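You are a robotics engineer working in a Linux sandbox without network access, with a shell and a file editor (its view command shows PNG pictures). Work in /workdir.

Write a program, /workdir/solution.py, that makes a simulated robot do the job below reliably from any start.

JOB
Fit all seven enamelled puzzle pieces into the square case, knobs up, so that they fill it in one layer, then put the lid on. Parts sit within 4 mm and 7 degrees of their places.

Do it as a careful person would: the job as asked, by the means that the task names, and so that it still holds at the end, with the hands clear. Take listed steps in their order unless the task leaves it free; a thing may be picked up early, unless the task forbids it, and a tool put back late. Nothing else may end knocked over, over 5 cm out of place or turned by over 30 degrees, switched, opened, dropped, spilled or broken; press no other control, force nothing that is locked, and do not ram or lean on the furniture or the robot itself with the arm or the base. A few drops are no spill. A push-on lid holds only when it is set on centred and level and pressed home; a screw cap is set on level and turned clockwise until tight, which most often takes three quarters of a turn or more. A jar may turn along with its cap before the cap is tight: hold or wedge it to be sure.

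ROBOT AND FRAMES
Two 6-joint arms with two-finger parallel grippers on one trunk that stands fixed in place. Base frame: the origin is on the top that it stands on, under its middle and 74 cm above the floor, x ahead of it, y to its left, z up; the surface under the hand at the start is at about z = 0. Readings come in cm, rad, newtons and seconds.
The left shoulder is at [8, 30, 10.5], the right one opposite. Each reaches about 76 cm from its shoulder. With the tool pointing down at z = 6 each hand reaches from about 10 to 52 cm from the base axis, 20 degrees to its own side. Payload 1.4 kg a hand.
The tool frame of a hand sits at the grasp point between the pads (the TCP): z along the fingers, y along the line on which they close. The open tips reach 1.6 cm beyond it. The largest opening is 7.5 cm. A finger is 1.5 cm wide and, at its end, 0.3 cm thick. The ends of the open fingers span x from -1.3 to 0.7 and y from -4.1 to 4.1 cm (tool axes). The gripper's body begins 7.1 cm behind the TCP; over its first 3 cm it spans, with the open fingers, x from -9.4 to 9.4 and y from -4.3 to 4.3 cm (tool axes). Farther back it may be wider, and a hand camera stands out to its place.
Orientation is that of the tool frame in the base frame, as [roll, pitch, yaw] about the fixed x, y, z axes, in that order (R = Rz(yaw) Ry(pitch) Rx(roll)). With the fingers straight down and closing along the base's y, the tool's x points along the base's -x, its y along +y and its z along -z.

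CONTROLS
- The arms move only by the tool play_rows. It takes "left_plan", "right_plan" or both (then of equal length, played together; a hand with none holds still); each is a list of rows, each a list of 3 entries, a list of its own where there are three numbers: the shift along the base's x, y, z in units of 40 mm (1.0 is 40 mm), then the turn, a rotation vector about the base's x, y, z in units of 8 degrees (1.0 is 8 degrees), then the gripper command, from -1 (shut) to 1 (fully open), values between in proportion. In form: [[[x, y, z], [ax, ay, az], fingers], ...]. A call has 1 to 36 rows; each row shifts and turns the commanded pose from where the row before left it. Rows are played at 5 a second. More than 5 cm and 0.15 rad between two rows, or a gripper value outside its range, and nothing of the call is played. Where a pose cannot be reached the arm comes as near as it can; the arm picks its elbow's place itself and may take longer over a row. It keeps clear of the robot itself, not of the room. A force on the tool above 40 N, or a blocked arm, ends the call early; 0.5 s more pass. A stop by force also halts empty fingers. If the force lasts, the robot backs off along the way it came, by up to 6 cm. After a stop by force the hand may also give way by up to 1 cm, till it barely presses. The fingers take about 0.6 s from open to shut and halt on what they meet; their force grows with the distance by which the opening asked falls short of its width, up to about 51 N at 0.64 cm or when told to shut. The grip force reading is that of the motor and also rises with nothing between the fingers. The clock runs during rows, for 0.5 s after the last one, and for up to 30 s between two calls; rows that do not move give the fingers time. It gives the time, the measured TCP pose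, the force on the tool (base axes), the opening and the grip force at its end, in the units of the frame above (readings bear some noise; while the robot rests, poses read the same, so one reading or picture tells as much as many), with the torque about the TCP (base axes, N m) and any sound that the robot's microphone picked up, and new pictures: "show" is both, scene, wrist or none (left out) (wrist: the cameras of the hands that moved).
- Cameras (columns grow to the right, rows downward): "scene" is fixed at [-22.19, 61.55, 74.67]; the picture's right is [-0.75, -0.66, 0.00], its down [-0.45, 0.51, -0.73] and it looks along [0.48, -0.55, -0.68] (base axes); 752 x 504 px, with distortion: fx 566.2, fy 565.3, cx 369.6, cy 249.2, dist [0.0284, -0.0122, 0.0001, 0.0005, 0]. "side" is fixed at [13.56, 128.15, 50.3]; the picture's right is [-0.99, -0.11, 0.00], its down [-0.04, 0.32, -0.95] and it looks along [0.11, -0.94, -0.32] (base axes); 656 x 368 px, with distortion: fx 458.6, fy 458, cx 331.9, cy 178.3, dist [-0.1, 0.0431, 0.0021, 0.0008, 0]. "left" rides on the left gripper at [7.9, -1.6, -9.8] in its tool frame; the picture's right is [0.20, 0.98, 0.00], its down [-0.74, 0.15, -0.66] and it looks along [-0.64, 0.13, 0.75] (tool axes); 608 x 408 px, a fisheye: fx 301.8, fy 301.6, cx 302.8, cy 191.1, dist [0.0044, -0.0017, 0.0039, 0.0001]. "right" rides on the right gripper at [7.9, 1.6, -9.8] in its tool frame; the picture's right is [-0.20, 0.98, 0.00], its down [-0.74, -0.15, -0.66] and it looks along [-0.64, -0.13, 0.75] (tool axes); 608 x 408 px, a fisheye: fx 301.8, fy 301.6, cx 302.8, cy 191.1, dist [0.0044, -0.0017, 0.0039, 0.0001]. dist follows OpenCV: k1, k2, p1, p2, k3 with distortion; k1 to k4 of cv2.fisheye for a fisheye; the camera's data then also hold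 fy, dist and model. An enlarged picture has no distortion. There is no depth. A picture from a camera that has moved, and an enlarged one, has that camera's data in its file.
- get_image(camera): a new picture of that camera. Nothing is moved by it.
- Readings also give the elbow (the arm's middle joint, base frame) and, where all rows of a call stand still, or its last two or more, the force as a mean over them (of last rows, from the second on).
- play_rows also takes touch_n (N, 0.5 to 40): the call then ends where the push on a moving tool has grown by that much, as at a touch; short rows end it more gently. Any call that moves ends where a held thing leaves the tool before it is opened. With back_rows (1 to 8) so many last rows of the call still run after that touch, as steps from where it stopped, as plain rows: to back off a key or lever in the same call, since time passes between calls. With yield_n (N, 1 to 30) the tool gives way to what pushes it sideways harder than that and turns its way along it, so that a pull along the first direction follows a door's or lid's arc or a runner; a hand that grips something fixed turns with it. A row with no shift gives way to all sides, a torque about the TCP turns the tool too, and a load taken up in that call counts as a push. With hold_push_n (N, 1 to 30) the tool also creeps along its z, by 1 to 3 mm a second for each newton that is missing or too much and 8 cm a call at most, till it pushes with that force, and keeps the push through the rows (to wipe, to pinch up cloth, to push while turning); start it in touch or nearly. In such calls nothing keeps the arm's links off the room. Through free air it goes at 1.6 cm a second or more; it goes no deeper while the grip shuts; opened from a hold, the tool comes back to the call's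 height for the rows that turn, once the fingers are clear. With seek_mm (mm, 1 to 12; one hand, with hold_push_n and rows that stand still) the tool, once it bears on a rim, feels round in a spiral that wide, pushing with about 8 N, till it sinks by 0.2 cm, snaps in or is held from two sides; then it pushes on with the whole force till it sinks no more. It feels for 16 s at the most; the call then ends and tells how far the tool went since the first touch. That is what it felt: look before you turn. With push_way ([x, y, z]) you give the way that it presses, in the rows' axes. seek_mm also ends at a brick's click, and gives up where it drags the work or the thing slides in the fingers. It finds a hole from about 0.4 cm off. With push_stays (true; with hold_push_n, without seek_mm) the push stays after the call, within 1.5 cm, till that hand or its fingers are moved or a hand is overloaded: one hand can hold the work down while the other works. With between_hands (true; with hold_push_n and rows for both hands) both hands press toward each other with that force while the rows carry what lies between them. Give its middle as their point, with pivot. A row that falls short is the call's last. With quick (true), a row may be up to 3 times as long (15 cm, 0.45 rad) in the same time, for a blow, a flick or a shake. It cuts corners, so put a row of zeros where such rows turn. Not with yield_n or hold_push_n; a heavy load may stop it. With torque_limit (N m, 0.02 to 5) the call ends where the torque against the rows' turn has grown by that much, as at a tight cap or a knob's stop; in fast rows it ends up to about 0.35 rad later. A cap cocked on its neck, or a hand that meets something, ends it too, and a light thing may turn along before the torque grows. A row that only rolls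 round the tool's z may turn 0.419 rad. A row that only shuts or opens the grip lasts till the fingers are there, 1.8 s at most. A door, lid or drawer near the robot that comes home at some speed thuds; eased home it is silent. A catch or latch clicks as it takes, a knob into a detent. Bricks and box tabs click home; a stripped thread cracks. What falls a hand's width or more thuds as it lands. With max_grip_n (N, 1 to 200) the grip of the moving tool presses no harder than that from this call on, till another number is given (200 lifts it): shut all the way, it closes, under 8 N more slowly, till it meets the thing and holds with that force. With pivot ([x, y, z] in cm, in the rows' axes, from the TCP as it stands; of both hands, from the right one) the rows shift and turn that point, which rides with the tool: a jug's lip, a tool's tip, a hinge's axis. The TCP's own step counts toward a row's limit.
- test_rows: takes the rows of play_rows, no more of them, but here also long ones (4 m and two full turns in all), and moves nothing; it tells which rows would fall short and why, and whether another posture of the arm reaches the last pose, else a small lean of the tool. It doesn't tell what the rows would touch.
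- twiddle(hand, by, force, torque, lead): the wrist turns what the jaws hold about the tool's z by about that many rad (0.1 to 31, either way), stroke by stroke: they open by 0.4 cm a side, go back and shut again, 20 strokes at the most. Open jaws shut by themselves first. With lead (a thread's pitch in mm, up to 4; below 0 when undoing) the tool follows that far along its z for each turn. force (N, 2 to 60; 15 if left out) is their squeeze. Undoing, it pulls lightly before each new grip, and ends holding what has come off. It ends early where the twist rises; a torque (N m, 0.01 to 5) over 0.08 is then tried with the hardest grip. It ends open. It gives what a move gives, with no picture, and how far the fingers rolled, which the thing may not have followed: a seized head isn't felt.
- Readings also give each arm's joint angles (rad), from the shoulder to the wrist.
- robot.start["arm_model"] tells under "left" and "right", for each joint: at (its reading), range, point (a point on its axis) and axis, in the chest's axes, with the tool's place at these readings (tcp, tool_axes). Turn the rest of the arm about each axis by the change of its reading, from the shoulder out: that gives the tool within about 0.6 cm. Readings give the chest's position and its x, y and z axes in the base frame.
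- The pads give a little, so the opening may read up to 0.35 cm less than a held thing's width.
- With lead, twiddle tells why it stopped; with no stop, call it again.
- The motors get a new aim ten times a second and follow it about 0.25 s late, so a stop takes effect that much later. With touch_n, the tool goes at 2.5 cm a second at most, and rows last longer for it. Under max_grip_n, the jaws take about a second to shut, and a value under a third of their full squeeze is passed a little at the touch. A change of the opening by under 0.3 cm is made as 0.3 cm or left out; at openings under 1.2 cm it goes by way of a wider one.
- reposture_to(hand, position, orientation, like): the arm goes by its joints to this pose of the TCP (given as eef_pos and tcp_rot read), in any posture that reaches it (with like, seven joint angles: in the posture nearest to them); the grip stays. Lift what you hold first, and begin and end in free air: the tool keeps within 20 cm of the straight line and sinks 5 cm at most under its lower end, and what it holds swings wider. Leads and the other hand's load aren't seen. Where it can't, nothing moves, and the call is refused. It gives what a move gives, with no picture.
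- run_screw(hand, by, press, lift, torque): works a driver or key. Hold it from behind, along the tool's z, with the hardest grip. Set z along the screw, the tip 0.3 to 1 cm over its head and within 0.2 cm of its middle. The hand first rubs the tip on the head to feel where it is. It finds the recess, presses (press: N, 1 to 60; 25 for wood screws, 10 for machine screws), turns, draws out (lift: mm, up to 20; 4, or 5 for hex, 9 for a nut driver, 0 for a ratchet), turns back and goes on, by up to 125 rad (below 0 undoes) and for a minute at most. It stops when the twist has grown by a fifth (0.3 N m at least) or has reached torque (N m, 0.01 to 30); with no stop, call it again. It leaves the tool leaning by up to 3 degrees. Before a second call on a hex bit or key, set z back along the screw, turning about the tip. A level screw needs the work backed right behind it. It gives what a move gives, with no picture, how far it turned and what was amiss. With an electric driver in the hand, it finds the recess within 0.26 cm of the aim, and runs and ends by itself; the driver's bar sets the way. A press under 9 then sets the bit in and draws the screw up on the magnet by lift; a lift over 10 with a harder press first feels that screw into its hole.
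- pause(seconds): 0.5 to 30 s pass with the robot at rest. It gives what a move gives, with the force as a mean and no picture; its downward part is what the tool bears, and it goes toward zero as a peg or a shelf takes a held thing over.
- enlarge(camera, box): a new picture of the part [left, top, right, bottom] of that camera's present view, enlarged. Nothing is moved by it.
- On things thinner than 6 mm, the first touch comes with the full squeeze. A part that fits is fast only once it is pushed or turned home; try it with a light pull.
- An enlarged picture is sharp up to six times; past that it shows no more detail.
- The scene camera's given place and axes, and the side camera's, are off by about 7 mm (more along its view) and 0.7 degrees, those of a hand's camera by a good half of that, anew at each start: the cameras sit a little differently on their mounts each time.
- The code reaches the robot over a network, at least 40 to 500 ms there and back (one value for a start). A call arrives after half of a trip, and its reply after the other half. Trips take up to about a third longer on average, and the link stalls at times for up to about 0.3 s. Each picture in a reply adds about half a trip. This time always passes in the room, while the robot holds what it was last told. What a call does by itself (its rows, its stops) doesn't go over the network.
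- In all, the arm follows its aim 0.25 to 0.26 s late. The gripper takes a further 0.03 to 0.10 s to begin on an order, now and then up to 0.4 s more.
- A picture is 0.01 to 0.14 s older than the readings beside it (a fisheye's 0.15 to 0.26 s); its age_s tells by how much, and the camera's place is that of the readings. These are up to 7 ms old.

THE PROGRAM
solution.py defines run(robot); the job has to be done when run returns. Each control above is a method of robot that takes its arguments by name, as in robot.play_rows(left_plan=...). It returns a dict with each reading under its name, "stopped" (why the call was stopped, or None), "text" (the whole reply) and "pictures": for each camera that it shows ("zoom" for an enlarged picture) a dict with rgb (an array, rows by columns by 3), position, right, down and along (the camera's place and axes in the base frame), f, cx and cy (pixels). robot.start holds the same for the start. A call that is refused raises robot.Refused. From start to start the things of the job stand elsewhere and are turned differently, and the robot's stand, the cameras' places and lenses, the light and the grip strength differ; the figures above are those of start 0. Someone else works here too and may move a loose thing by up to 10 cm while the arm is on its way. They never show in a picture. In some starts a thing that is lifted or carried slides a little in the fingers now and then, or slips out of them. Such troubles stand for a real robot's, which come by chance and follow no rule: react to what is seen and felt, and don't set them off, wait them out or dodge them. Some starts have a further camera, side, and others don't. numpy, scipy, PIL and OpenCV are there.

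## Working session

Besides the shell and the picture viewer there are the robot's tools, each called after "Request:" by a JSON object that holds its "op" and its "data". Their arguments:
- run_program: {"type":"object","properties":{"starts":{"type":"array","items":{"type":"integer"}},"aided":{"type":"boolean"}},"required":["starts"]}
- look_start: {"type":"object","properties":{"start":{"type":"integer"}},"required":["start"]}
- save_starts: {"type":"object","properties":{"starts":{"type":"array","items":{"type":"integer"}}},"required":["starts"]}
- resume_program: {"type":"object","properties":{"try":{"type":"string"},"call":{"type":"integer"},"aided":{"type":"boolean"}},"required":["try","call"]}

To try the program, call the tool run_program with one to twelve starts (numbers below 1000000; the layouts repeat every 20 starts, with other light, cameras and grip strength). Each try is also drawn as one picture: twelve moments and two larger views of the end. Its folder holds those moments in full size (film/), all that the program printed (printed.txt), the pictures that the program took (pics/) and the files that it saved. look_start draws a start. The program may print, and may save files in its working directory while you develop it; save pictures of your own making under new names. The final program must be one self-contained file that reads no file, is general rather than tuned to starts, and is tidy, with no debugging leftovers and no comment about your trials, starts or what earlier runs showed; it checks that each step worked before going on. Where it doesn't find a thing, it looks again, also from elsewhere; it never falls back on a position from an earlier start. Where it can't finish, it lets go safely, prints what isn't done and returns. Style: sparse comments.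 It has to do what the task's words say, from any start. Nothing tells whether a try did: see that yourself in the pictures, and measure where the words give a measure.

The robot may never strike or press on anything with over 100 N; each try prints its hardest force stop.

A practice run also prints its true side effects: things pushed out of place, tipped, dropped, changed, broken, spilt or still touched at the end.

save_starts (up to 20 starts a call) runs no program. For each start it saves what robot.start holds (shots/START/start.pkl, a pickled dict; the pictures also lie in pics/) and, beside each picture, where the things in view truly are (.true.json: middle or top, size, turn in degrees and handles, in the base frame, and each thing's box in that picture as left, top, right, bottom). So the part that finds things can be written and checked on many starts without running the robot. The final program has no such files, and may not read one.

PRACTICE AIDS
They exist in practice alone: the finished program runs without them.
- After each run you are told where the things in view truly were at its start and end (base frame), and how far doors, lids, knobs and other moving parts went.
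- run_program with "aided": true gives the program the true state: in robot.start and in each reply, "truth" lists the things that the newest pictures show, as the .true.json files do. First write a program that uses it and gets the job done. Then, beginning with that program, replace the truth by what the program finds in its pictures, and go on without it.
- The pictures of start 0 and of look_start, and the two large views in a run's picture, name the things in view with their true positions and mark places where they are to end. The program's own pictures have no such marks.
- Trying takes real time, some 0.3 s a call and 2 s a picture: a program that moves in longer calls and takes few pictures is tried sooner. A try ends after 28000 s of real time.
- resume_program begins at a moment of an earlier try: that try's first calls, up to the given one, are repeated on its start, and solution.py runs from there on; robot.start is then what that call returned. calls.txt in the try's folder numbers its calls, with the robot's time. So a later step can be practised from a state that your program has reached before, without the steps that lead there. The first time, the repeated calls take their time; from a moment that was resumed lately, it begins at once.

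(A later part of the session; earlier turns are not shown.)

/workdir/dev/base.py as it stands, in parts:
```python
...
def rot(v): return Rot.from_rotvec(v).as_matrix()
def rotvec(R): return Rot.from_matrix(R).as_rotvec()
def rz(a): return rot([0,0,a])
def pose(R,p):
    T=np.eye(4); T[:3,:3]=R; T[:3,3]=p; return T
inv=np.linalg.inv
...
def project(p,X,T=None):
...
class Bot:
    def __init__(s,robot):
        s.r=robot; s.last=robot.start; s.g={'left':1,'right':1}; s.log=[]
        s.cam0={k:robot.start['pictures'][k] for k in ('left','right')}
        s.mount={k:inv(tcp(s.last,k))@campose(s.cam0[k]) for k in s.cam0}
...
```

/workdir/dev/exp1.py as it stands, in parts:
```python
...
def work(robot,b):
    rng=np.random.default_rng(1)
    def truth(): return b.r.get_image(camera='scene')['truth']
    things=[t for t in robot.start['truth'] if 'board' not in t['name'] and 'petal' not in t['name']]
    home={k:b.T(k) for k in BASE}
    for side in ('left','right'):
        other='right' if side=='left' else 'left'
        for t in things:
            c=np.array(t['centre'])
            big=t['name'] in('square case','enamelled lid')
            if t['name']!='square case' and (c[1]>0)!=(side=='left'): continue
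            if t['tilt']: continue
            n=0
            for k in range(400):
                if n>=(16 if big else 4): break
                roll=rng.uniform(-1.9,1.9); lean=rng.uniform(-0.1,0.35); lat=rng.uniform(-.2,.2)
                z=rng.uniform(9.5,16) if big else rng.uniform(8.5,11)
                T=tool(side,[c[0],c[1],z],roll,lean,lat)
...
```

View /tmp/a.jpg

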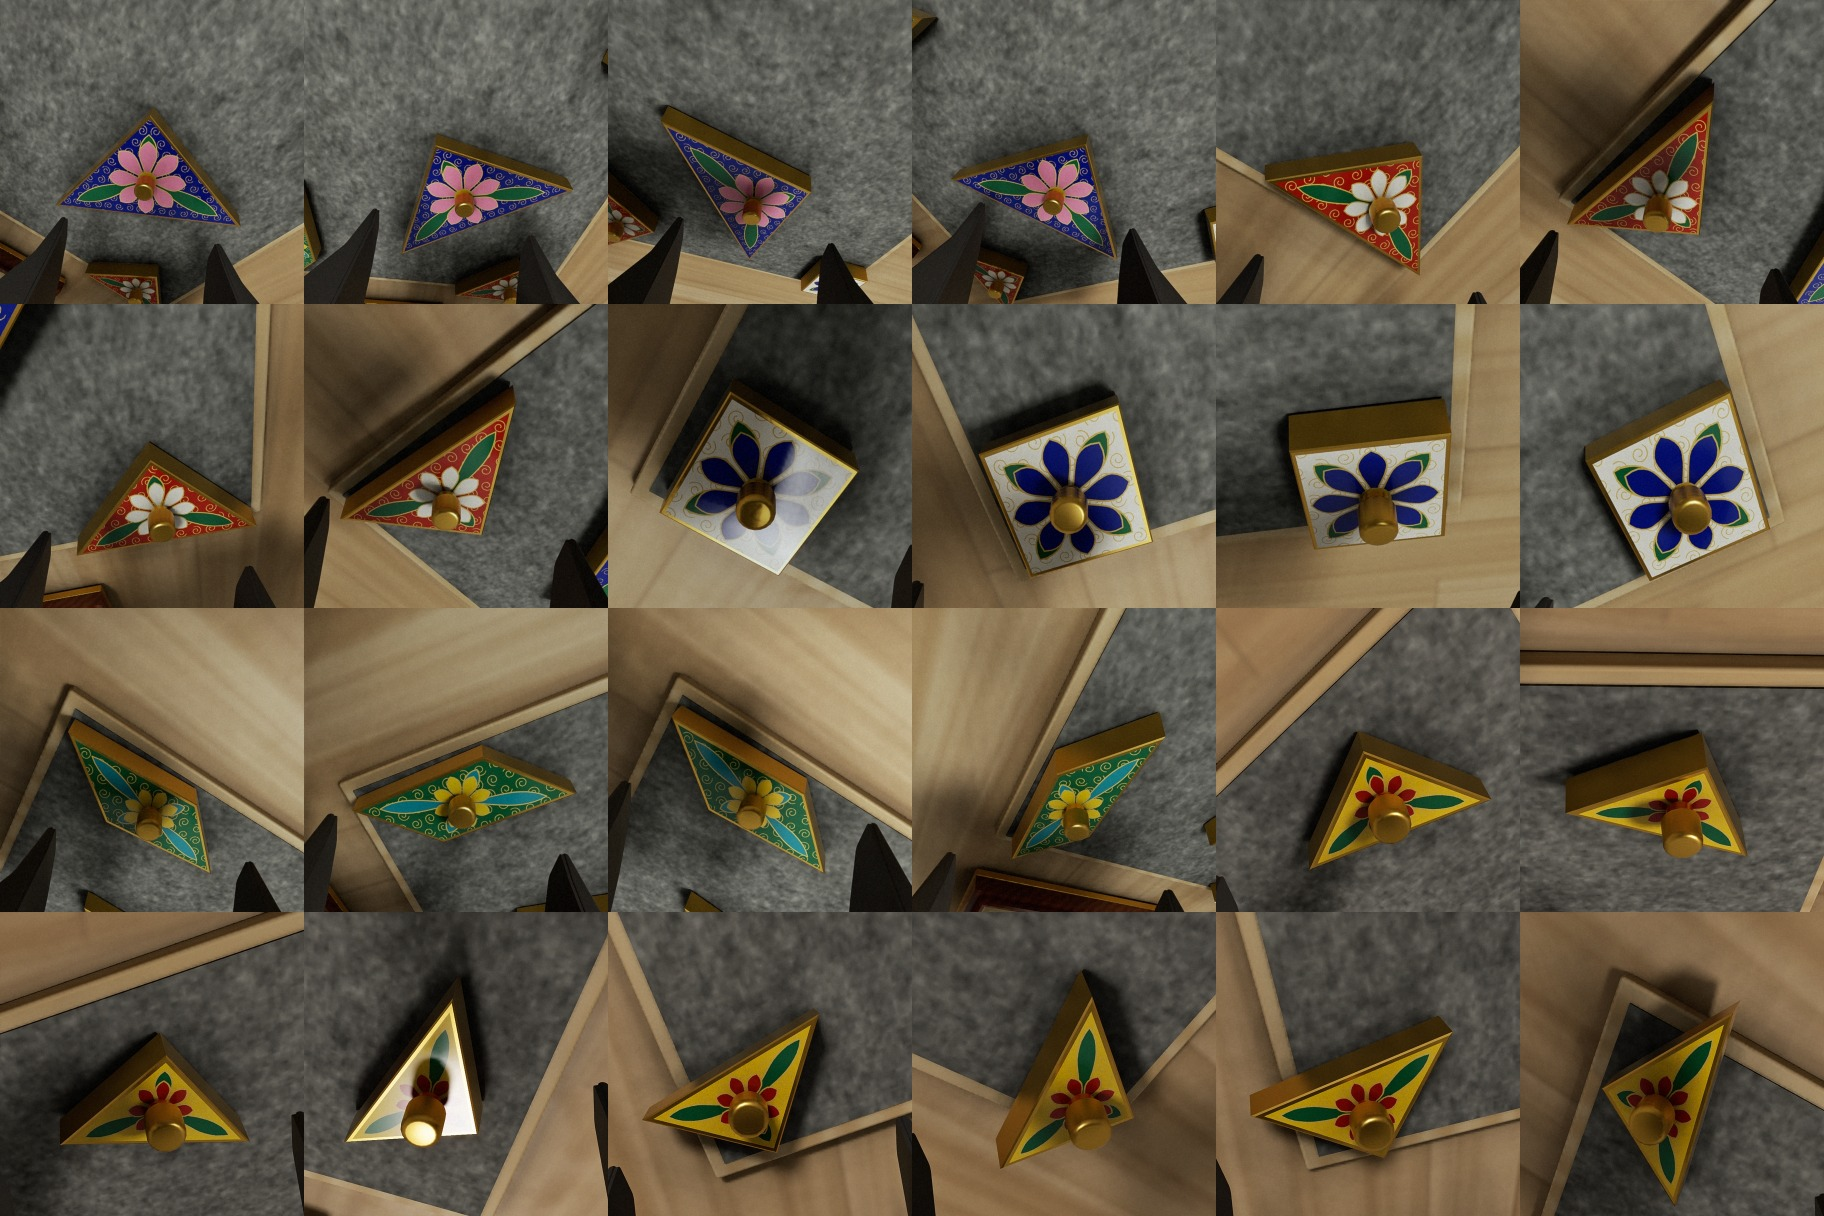

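View /tmp/b.jpg

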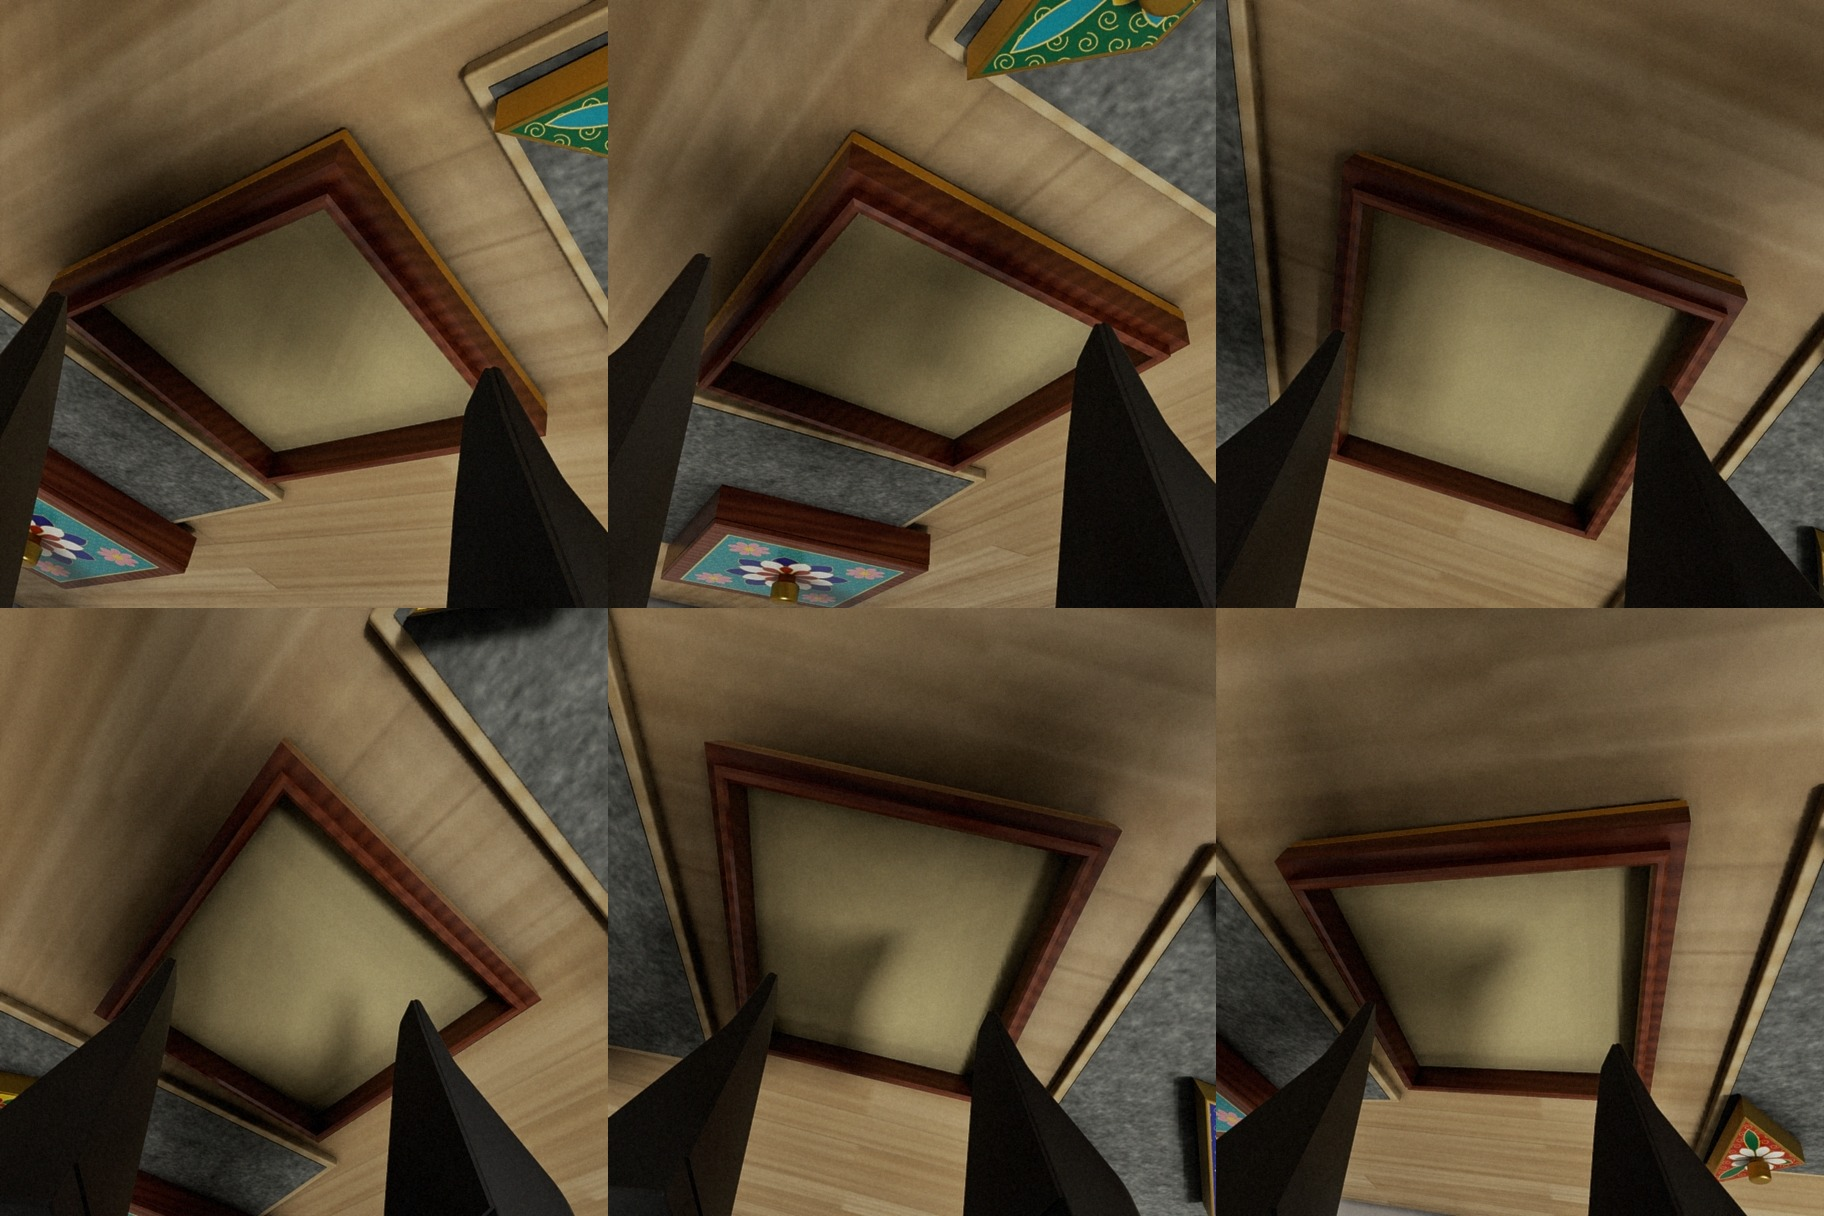

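```bash
cd /workdir/dev; python3 - <<'EOF'
from base import *
ims=[]
for s in (1,2,3,4,5,7,8,9,12,15,16,18):
    st=pickle.load(open(f'../shots/{s}/start.pkl','rb')); p=st['pictures']['scene']
    xs=np.arange(85,-20,-1/3); ys=np.arange(95,-95,-1/3)
    Y,X=np.meshgrid(ys,xs); uv=project(p,np.dstack([X,Y,0*X])).astype(np.float32)
    im=cv2.remap(p['rgb'],uv[...,0],uv[...,1],cv2.INTER_LINEAR)
    for x in range(-20,90,20): cv2.line(im,(0,(85-x)*3),(570,(85-x)*3),(0,255,255),1); cv2.putText(im,str(x),(0,(85-x)*3),0,.4,(255,0,0))
    for y in range(-80,90,20): cv2.line(im,((95-y)*3,0),((95-y)*3,315),(0,255,255),1); cv2.putText(im,str(y),((95-y)*3,10),0,.4,(255,0,0))
    cv2.putText(im,str(s),(20,300),0,1,(255,0,0),2)
    ims.append(im)
cv2.imwrite('/tmp/a.jpg',np.vstack([np.hstack(ims[i*3:i*3+3]) for i in range(4)])[...,::-1],[1,88])
EOF
```

```text
(no output)
```

View /tmp/a.jpg

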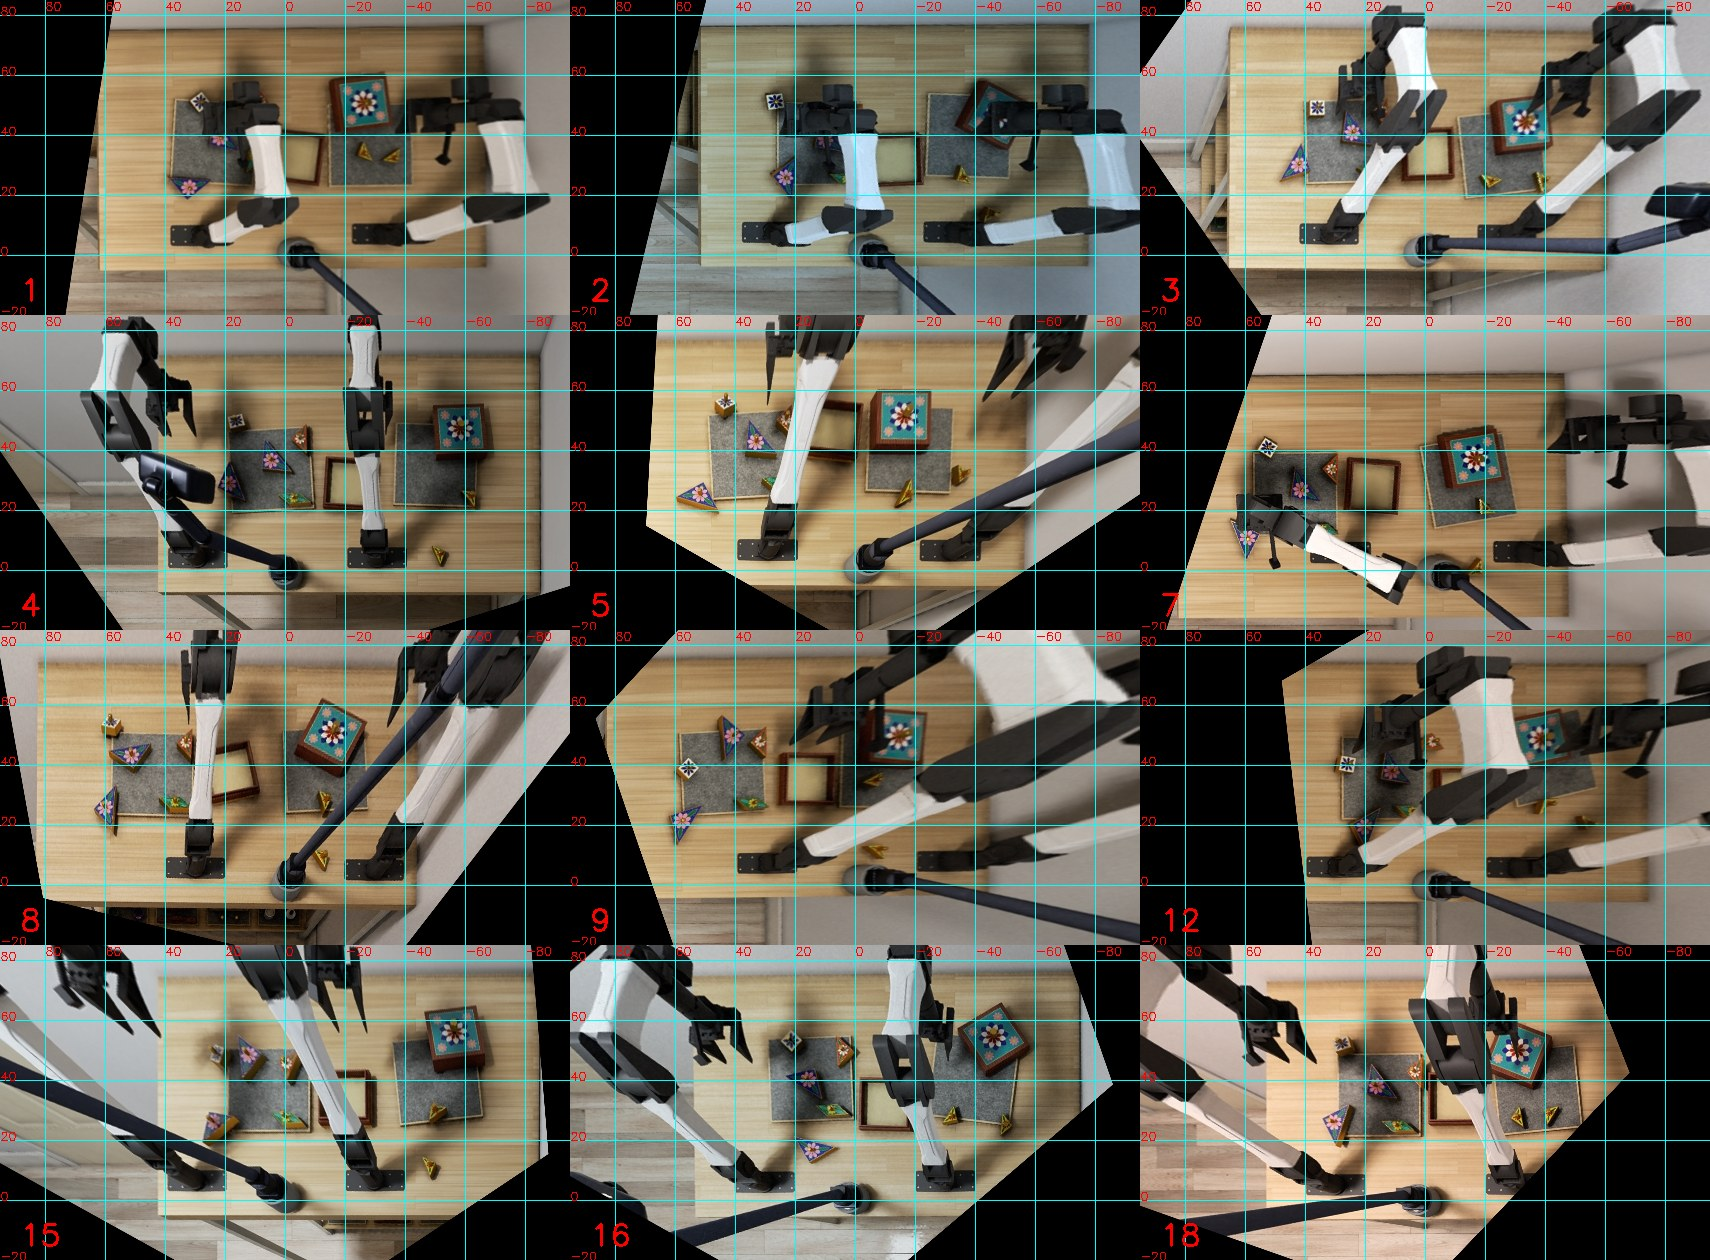

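```bash
cd /workdir/dev; cat > boot.py <<'EOF'
from base import *
from scipy.optimize import least_squares
u=3.6
RAW={'large':[(-2,-0),(2,0),(0,2)],'medium':[(-2**.5,0),(2**.5,0),(0,2**.5)],'small':[(-1,0),(1,0),(0,1)],
 'square':[(-1,0),(0,-1),(1,0),(0,1)],'slanted':[(-1.5,-.5),(.5,-.5),(1.5,.5),(-.5,.5)]}
def inset(P,d):
    P=np.asarray(P,float); e=np.roll(P,-1,0)-P; e/=np.linalg.norm(e,axis=1,keepdims=True)
    n=np.c_[-e[:,1],e[:,0]]; m=np.roll(n,1,0)
    return P+d*(n+m)/(1+(n*m).sum(1,keepdims=True))
def outline(k):
    P=np.array(RAW[k],float)*u; return inset(P-P.mean(0),0.06)
NAME={'large triangle':'large','medium triangle':'medium','small triangle':'small','square block':'square','slanted block':'slanted','enamelled lid':'lid','square case':'case'}
def rectify(p,T,half,res):
    xs=np.arange(-half[0],half[0],1/res); ys=np.arange(half[1],-half[1],-1/res)
    X,Y=np.meshgrid(xs,ys); P=np.dstack([X,Y,0*X])@T[:3,:3].T+T[:3,3]
    uv=project(p,P).astype(np.float32)
    return cv2.remap(p['rgb'],uv[...,0],uv[...,1],cv2.INTER_CUBIC)
EOF
python3 - <<'EOF'
from boot import *
L=pickle.load(open('../runs/006_start14/log.pkl','rb'))
ims=[]
for i,l in enumerate(L):
    if 'dist' in l['pic'] or l['tag'][0] not in NAME or l['tag'][0]=='square case': continue
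    if i>=90: break
    if i%4 not in (0,1): continue
    t=min([t for t in l['truth'] if t['name']==l['tag'][0]],key=lambda t:np.linalg.norm(np.array(t['centre'])-l['tag'][1]))
    T=pose(rz(np.radians(t['yaw'])),np.array(t['centre'])+[0,0,-.1])
    h=t['size'][0]/2+2
    im=cv2.resize(rectify(l['pic'],T,(h,h),150/h),(300,300))
    cv2.line(im,(150,0),(150,300),(0,255,255)); cv2.line(im,(0,150),(300,150),(0,255,255)); cv2.putText(im,str(i),(5,20),0,.6,(255,255,255))
    ims.append(im)
while len(ims)<15: ims.append(ims[0]*0)
cv2.imwrite('/tmp/a.jpg',np.vstack([np.hstack(ims[i*5:i*5+5]) for i in range(3)])[...,::-1],[1,88])
EOF
```

```text
(no output)
```

View /tmp/a.jpg

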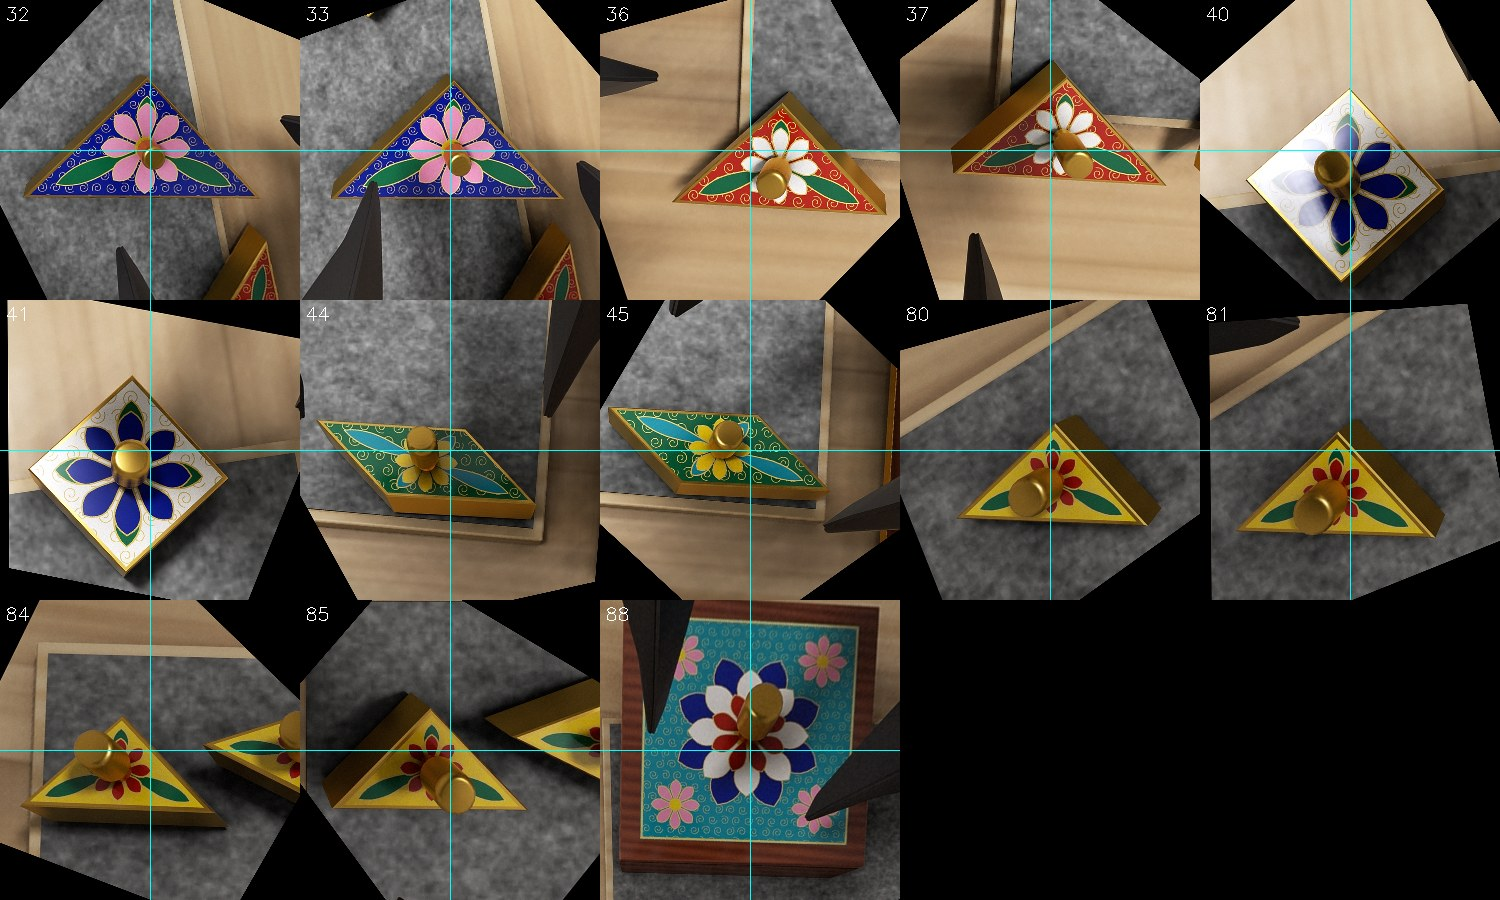

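```bash
cd /workdir/dev; cat > vis0.py <<'EOF'
from base import *
u=3.6
RAW={'large':[(-2,-0),(2,0),(0,2)],'medium':[(-2**.5,0),(2**.5,0),(0,2**.5)],'small':[(-1,0),(1,0),(0,1)],
 'square':[(-1,0),(0,-1),(1,0),(0,1)],'slanted':[(-.5,-.5),(1.5,-.5),(.5,.5),(-1.5,.5)]}
NAME={'large triangle':'large','medium triangle':'medium','small triangle':'small','square block':'square','slanted block':'slanted','enamelled lid':'lid','square case':'case'}
def inset(P,d):
    P=np.asarray(P,float); e=np.roll(P,-1,0)-P; e/=np.linalg.norm(e,axis=1,keepdims=True)
    n=np.c_[-e[:,1],e[:,0]]; m=np.roll(n,1,0)
    return P+d*(n+m)/(1+(n*m).sum(1,keepdims=True))
def nominal(k):
    P=np.array(RAW[k],float)*u
    return P-[0,P[2,1]*(2**.5-1)] if len(P)==3 else P
def rectify(p,T,half,res,interp=cv2.INTER_CUBIC):
    xs=np.arange(-half[0],half[0],1/res); ys=np.arange(half[1],-half[1],-1/res)
    X,Y=np.meshgrid(xs,ys); P=np.dstack([X,Y,0*X])@T[:3,:3].T+T[:3,3]
    uv=project(p,P).astype(np.float32)
    return cv2.remap(p['rgb'],uv[...,0],uv[...,1],interp)
GOLD=(205,180,95); BRASS=(150,115,45)
def blade(c,ang,r0,r1,w,k=1.,e=.8,n=14):
    t=np.linspace(0,1,n+1); y=w*np.abs(np.sin(np.pi*t**k))**e; x=r0+(r1-r0)*t
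    P=np.r_[np.c_[x,-y],np.c_[x,y][-2:0:-1]]
    return P@rz(ang)[:2,:2].T+c
COL={'large':((25,30,140),(25,115,65),(220,140,170)),'medium':((175,35,25),(25,115,65),(225,225,220)),'small':((215,185,30),(25,115,65),(165,30,25)),
 'square':((225,225,220),(25,115,65),(25,30,140)),'slanted':((25,115,65),(40,150,170),(215,185,30))}
def rough(k):
    if k=='lid':
        sq=np.array([(-1,-1),(1,-1),(1,1),(-1,1.)])
        S=[(sq*6.9,(40,150,170),0)]
        for R,w,a0,c in((4.7,1.05,22.5,(25,30,140)),(3.9,.9,0,(225,225,220)),(2.45,.55,22.5,(165,30,25))):
            S+=[(blade([0,0],np.radians(a0+45*i),0,R,w,2.),c,1) for i in range(8)]
        for c in sq*4.75: S+=[(blade(c,np.radians(45*i),0,1.6,.35,2.),(220,140,170),1) for i in range(8)]
        return sq*8.35,(110,45,30),S,0.9
    O=inset(nominal(k),.06); r={'large':2.92,'medium':2.05,'small':1.43,'square':2.49,'slanted':1.74}[k]
    g,l,p=COL[k]
    S=[(inset(O,.12),g,0)]
    for v in O: S.append((blade([0,0],np.arctan2(v[1],v[0]),0.1*np.hypot(*v),.74*np.hypot(*v),.24*r,1.2),l,2))
    S+=[(blade([0,0],np.radians(45*i),0,r*.88,r*.2,2.),p,1) for i in range(8)]
    return O,BRASS,S,0.62
class Model:
    def __init__(s,O,base,S,knob,lw=0.04,kh=1.8,res=100,ds=.12):
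        s.O,s.knob,s.kh,s.res=O,knob,kh,res
        s.half=np.abs(O).max(0)+1.5
        W,H=(2*s.half*res).astype(int); ss=2
        im=np.zeros((H*ss,W*ss,3),np.uint8); im[:]=base; top=np.full(im.shape[:2],-1,np.int16)
        def px(P): return np.round((((P+s.half)*res+.5)*ss-.5)*16).astype(np.int32)
        for j,(P,c,cl) in enumerate(S):
            cv2.fillPoly(im,[px(P)],c,8,4); cv2.fillPoly(top,[px(P)],j,8,4)
            if cl: cv2.polylines(im,[px(P)],True,GOLD,max(1,int(round(lw*res*ss))-1),8,4)
        s.im=cv2.resize(im,(W,H),interpolation=cv2.INTER_AREA).astype(np.float32)
        Ps,Ns,Cs,Js=[],[],[],[]
        for j,(P,c,cl) in enumerate(S):
            for a,b in zip(P,np.roll(P,-1,0)):
                L=np.linalg.norm(b-a); n=max(1,int(round(L/ds))); t=(b-a)/L
                for f in (np.arange(n)+.5)/n:
                    q=a+(b-a)*f; i=px(q)//16
                    if top[i[1]-8:i[1]+9,i[0]-8:i[0]+9].max()>j or np.hypot(*q)<knob+.1: continue
                    Ps.append(q);Ns.append([t[1],-t[0]]);Cs.append(cl);Js.append(j)
        s.P=np.c_[Ps,np.zeros(len(Ps))]; s.N=np.c_[Ns,np.zeros(len(Ps))]; s.C=np.array(Cs); s.J=np.array(Js); s.Tn=np.cross([0,0,1],s.N)
        s.cache={}
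    def grid(s,h,m):
        a=np.arange(-m,m+1)*h; b=np.array([-1,0,1])*max(h,.03)
        return s.P[:,None,None]+s.N[:,None,None]*a[None,:,None,None]+s.Tn[:,None,None]*b[None,None,:,None]
    def profile(s,h,m):
        if (h,m) not in s.cache:
            uv=(s.grid(h,m)[...,:2]+s.half)*s.res
            t=sample(cv2.GaussianBlur(s.im,(0,0),h*s.res*.9),uv).mean(2); t-=t.mean(1,keepdims=True)
            s.cache[h,m]=t/(np.sqrt((t*t).sum((1,2),keepdims=True))+1e-6)
        return s.cache[h,m]
def sample(im,uv):
    f=uv.reshape(uv.shape[0],-1,2).astype(np.float32)
    return cv2.remap(im,f,None,cv2.INTER_LINEAR,borderMode=cv2.BORDER_REPLICATE).reshape(uv.shape[:-1]+(-1,))
def xf(T,P): return P@T[:3,:3].T+T[:3,3]
def measure(p,M,T,h,k=4,m=5):
    cam=xf(inv(T),p['position']); ppc=p['f']/np.linalg.norm(cam)
    sg=round(np.sqrt(max((h*ppc*.8)**2-.5,.01)),1)
    key=('b',sg)
    if key not in p: p[key]=cv2.GaussianBlur(p['rgb'].astype(np.float32),(0,0),sg)
    uv=project(p,xf(T,M.grid(h,m+k)))
    I=sample(p[key],uv).mean(2)
    W=np.lib.stride_tricks.sliding_window_view(I,2*m+1,axis=1)
    W=W-W.mean(-1,keepdims=True); nr=np.sqrt((W*W).sum((2,3)))
    ncc=np.einsum('nscl,nlc->ns',W,M.profile(h,m))/(nr+8)
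    j=np.clip(ncc.argmax(1),1,2*k-1); i=np.arange(len(j)); a,b,c=ncc[i,j-1],ncc[i,j],ncc[i,j+1]
    d=(j-k+np.clip(.5*(a-c)/np.minimum(a-2*b+c,-1e-6),-1,1))*h
    H,Wd=p['rgb'].shape[:2]; c0=uv[:,m+k,1]
    vis=(c0[:,0]>3)&(c0[:,1]>3)&(c0[:,0]<Wd-4)&(c0[:,1]<H-4)
    v=cam-M.P; v=v[:,:2]/v[:,2:]*M.kh; f=np.clip(-(M.P[:,:2]*v).sum(1)/(v*v).sum(1),0,1)
    vis&=np.linalg.norm(M.P[:,:2]+v*f[:,None],axis=1)>M.knob+.05+h
    w=np.clip((b-.55)/.3,0,1)*vis*(b>=np.maximum(a,c))
    return d,w,vis,b
def fit(p,M,T,hs=(.16,.08,.08,.04,.04,.02,.02),sig=(2,2,1.,.15,.15,.3)):
    T0=T; C=p['position']
    for h in hs:
        d,w,vis,b=measure(p,M,T,h)
        ray=xf(T,M.P+M.N*d[:,None])-C; n=np.cross(ray,M.Tn@T[:3,:3].T); n/=np.linalg.norm(n,axis=1,keepdims=True)
        for it in range(4):
            r=((xf(T,M.P)-C)*n).sum(1); no=n@T[:3,:3]; J=np.c_[no,np.cross(M.P,no)]
            ww=w/(1+(r/(h*(2 if it<2 else 1)))**2)**2/(2*h)**2
            D=inv(T0)@T; e=np.r_[D[:3,3],rotvec(D[:3,:3])]; Pi=1/np.array(sig)**2
            x=-np.linalg.solve(J.T@(J*ww[:,None])+np.diag(Pi),J.T@(ww*r)+Pi*e)
            T=T@pose(rot(x[3:]),x[:3])
    good=w*(np.abs(r)<1.5*h)
    return T,good.sum()/max(vis.sum(),1),(d,good,r)
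def coarse(p,M,T,span=2.5,res=8):
    half=M.half+span; I=cv2.resize(rectify(p,T,half,res*3,cv2.INTER_LINEAR)[::-1],None,fx=1/3,fy=1/3,interpolation=cv2.INTER_AREA).astype(np.float32)
    t=cv2.resize(M.im,None,fx=res/M.res,fy=res/M.res,interpolation=cv2.INTER_AREA); mk=np.zeros(t.shape[:2],np.uint8)
    cv2.fillPoly(mk,[np.round((M.O+M.half)*res).astype(np.int32)],1); cv2.circle(mk,tuple(np.round(M.half*res).astype(int)),int(M.knob*res*1.3),0,-1)
    R=np.nan_to_num(cv2.matchTemplate(I,t,cv2.TM_CCOEFF_NORMED,mask=mk),posinf=0,neginf=0); y,x=np.unravel_index(R.argmax(),R.shape)
    return T@pose(np.eye(3),[x/res-span,y/res-span,0])
def truth_pose(l):
    t=min([t for t in l['truth'] if t['name']==l['tag'][0]],key=lambda t:np.linalg.norm(np.array(t['centre'])-l['tag'][1]))
    k=NAME[t['name']]; T=pose(rz(np.radians(t['yaw'])),t['centre'])
    if k=='case': return k,T@pose(np.eye(3),[0,0,-1.4])
    if k=='lid': return k,T@pose(np.eye(3),[0,0,.3])
    O=inset(nominal(k),.06); c=(O.min(0)+O.max(0))/2
    return k,T@pose(np.eye(3),[-c[0],-c[1],-.1])
def hidden(M,p,T,X,Y):
    cam=xf(inv(T),p['position']); vx=(cam[0]-X)/cam[2]*M.kh; vy=(cam[1]-Y)/cam[2]*M.kh
    f=np.clip(-(X*vx+Y*vy)/(vx*vx+vy*vy),0,1); return np.hypot(X+f*vx,Y+f*vy)<M.knob+.03
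EOF
cat > avg.py <<'EOF'
from vis0 import *
import warnings; warnings.simplefilter('ignore')
def load():
    V=[]
    for run in ('006_start23','006_start14'):
        for i,l in enumerate(pickle.load(open(f'../runs/{run}/log.pkl','rb'))):
            if l['tag'][0] in NAME: l['run']=run; l['i']=i; l['k'],l['T0']=truth_pose(l); V.append(l)
    return V
def average(V,M,k,res):
    S=[];half=M.half-1.1
    X,Y=np.meshgrid(np.arange(-half[0],half[0],1/res),np.arange(half[1],-half[1],-1/res))
    for l in V:
        if l['k']==k and 'dist' not in l['pic'] and l['q']>.4:
            im=rectify(l['pic'],l['T'],half,res).astype(np.float32); im[hidden(M,l['pic'],l['T'],X,Y)|(im.max(2)<35)]=np.nan; S.append(im)
    S=S[:12]
    return np.nan_to_num(np.nanmedian(S,0)).astype(np.uint8)
if __name__=='__main__':
    V=[l for l in load() if l['k']!='case' and 'dist' not in l['pic']]
    Ms={k:Model(*rough(k)) for k in list(RAW)+['lid']}
    for l in V:
        M=Ms[l['k']]; l['T'],l['q'],_=fit(l['pic'],M,coarse(l['pic'],M,l['T0']),hs=(.16,.08,.08,.04,.04))
        for key in [key for key in l['pic'] if isinstance(key,tuple)]: del l['pic'][key]
    for k in Ms:
        print(k,np.round([l['q'] for l in V if l['k']==k],2))
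        cv2.imwrite(f'tex_{k}.png',average(V,Ms[k],k,60 if k=='lid' else 100)[...,::-1])
    pickle.dump({(l['run'],l['i']):l['T'] for l in V},open('poses.pkl','wb'))
EOF
time python3 avg.py; python3 - <<'EOF'
import cv2,numpy as np
I={k:cv2.imread(f'tex_{k}.png') for k in ('large','medium','small','square','slanted','lid')}
print({k:v.shape for k,v in I.items()})
c=np.zeros((1250,1900,3),np.uint8)
def put(k,x,y,y0=0,y1=None):
    im=I[k][y0:y1]; c[y:y+im.shape[0],x:x+im.shape[1]]=im[:1250-y,:1900-x]
put('large',0,0,0,790);put('slanted',0,800);put('square',1120,470);put('small',1120,0,0,420)
cv2.imwrite('/tmp/a.jpg',c,[1,90])
EOF
```

```text
large [0.68 0.7  0.67 0.68 0.74 0.71 0.71 0.73]
medium [0.61 0.55 0.66 0.57 0.72 0.63 0.63 0.68]
small [0.84 0.86 0.7  0.43 0.79 0.65 0.77 0.72 0.73 0.73 0.85 0.57 0.79 0.64
 0.8  0.63]
square [0.64 0.83 0.88 0.9  0.7  0.79 0.9  0.91]
slanted [0.66 0.68 0.71 0.74 0.71 0.77 0.76 0.76]
lid [0.43 0.42 0.39 0.39 0.39 0.36 0.44 0.39 0.44 0.37 0.45 0.42 0.38 0.44
 0.4  0.42 0.36 0.4  0.36 0.4  0.34 0.44 0.42 0.43 0.37 0.41 0.37 0.38
 0.44 0.41 0.44 0.37]
{'large': (907, 1492, 3), 'medium': (660, 1070, 3), 'small': (485, 772, 3), 'square': (784, 784, 3), 'slanted': (428, 1132, 3), 'lid': (1050, 1050, 3)}
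real	0m54.615s
user	0m37.322s
sys	0m18.464s
```

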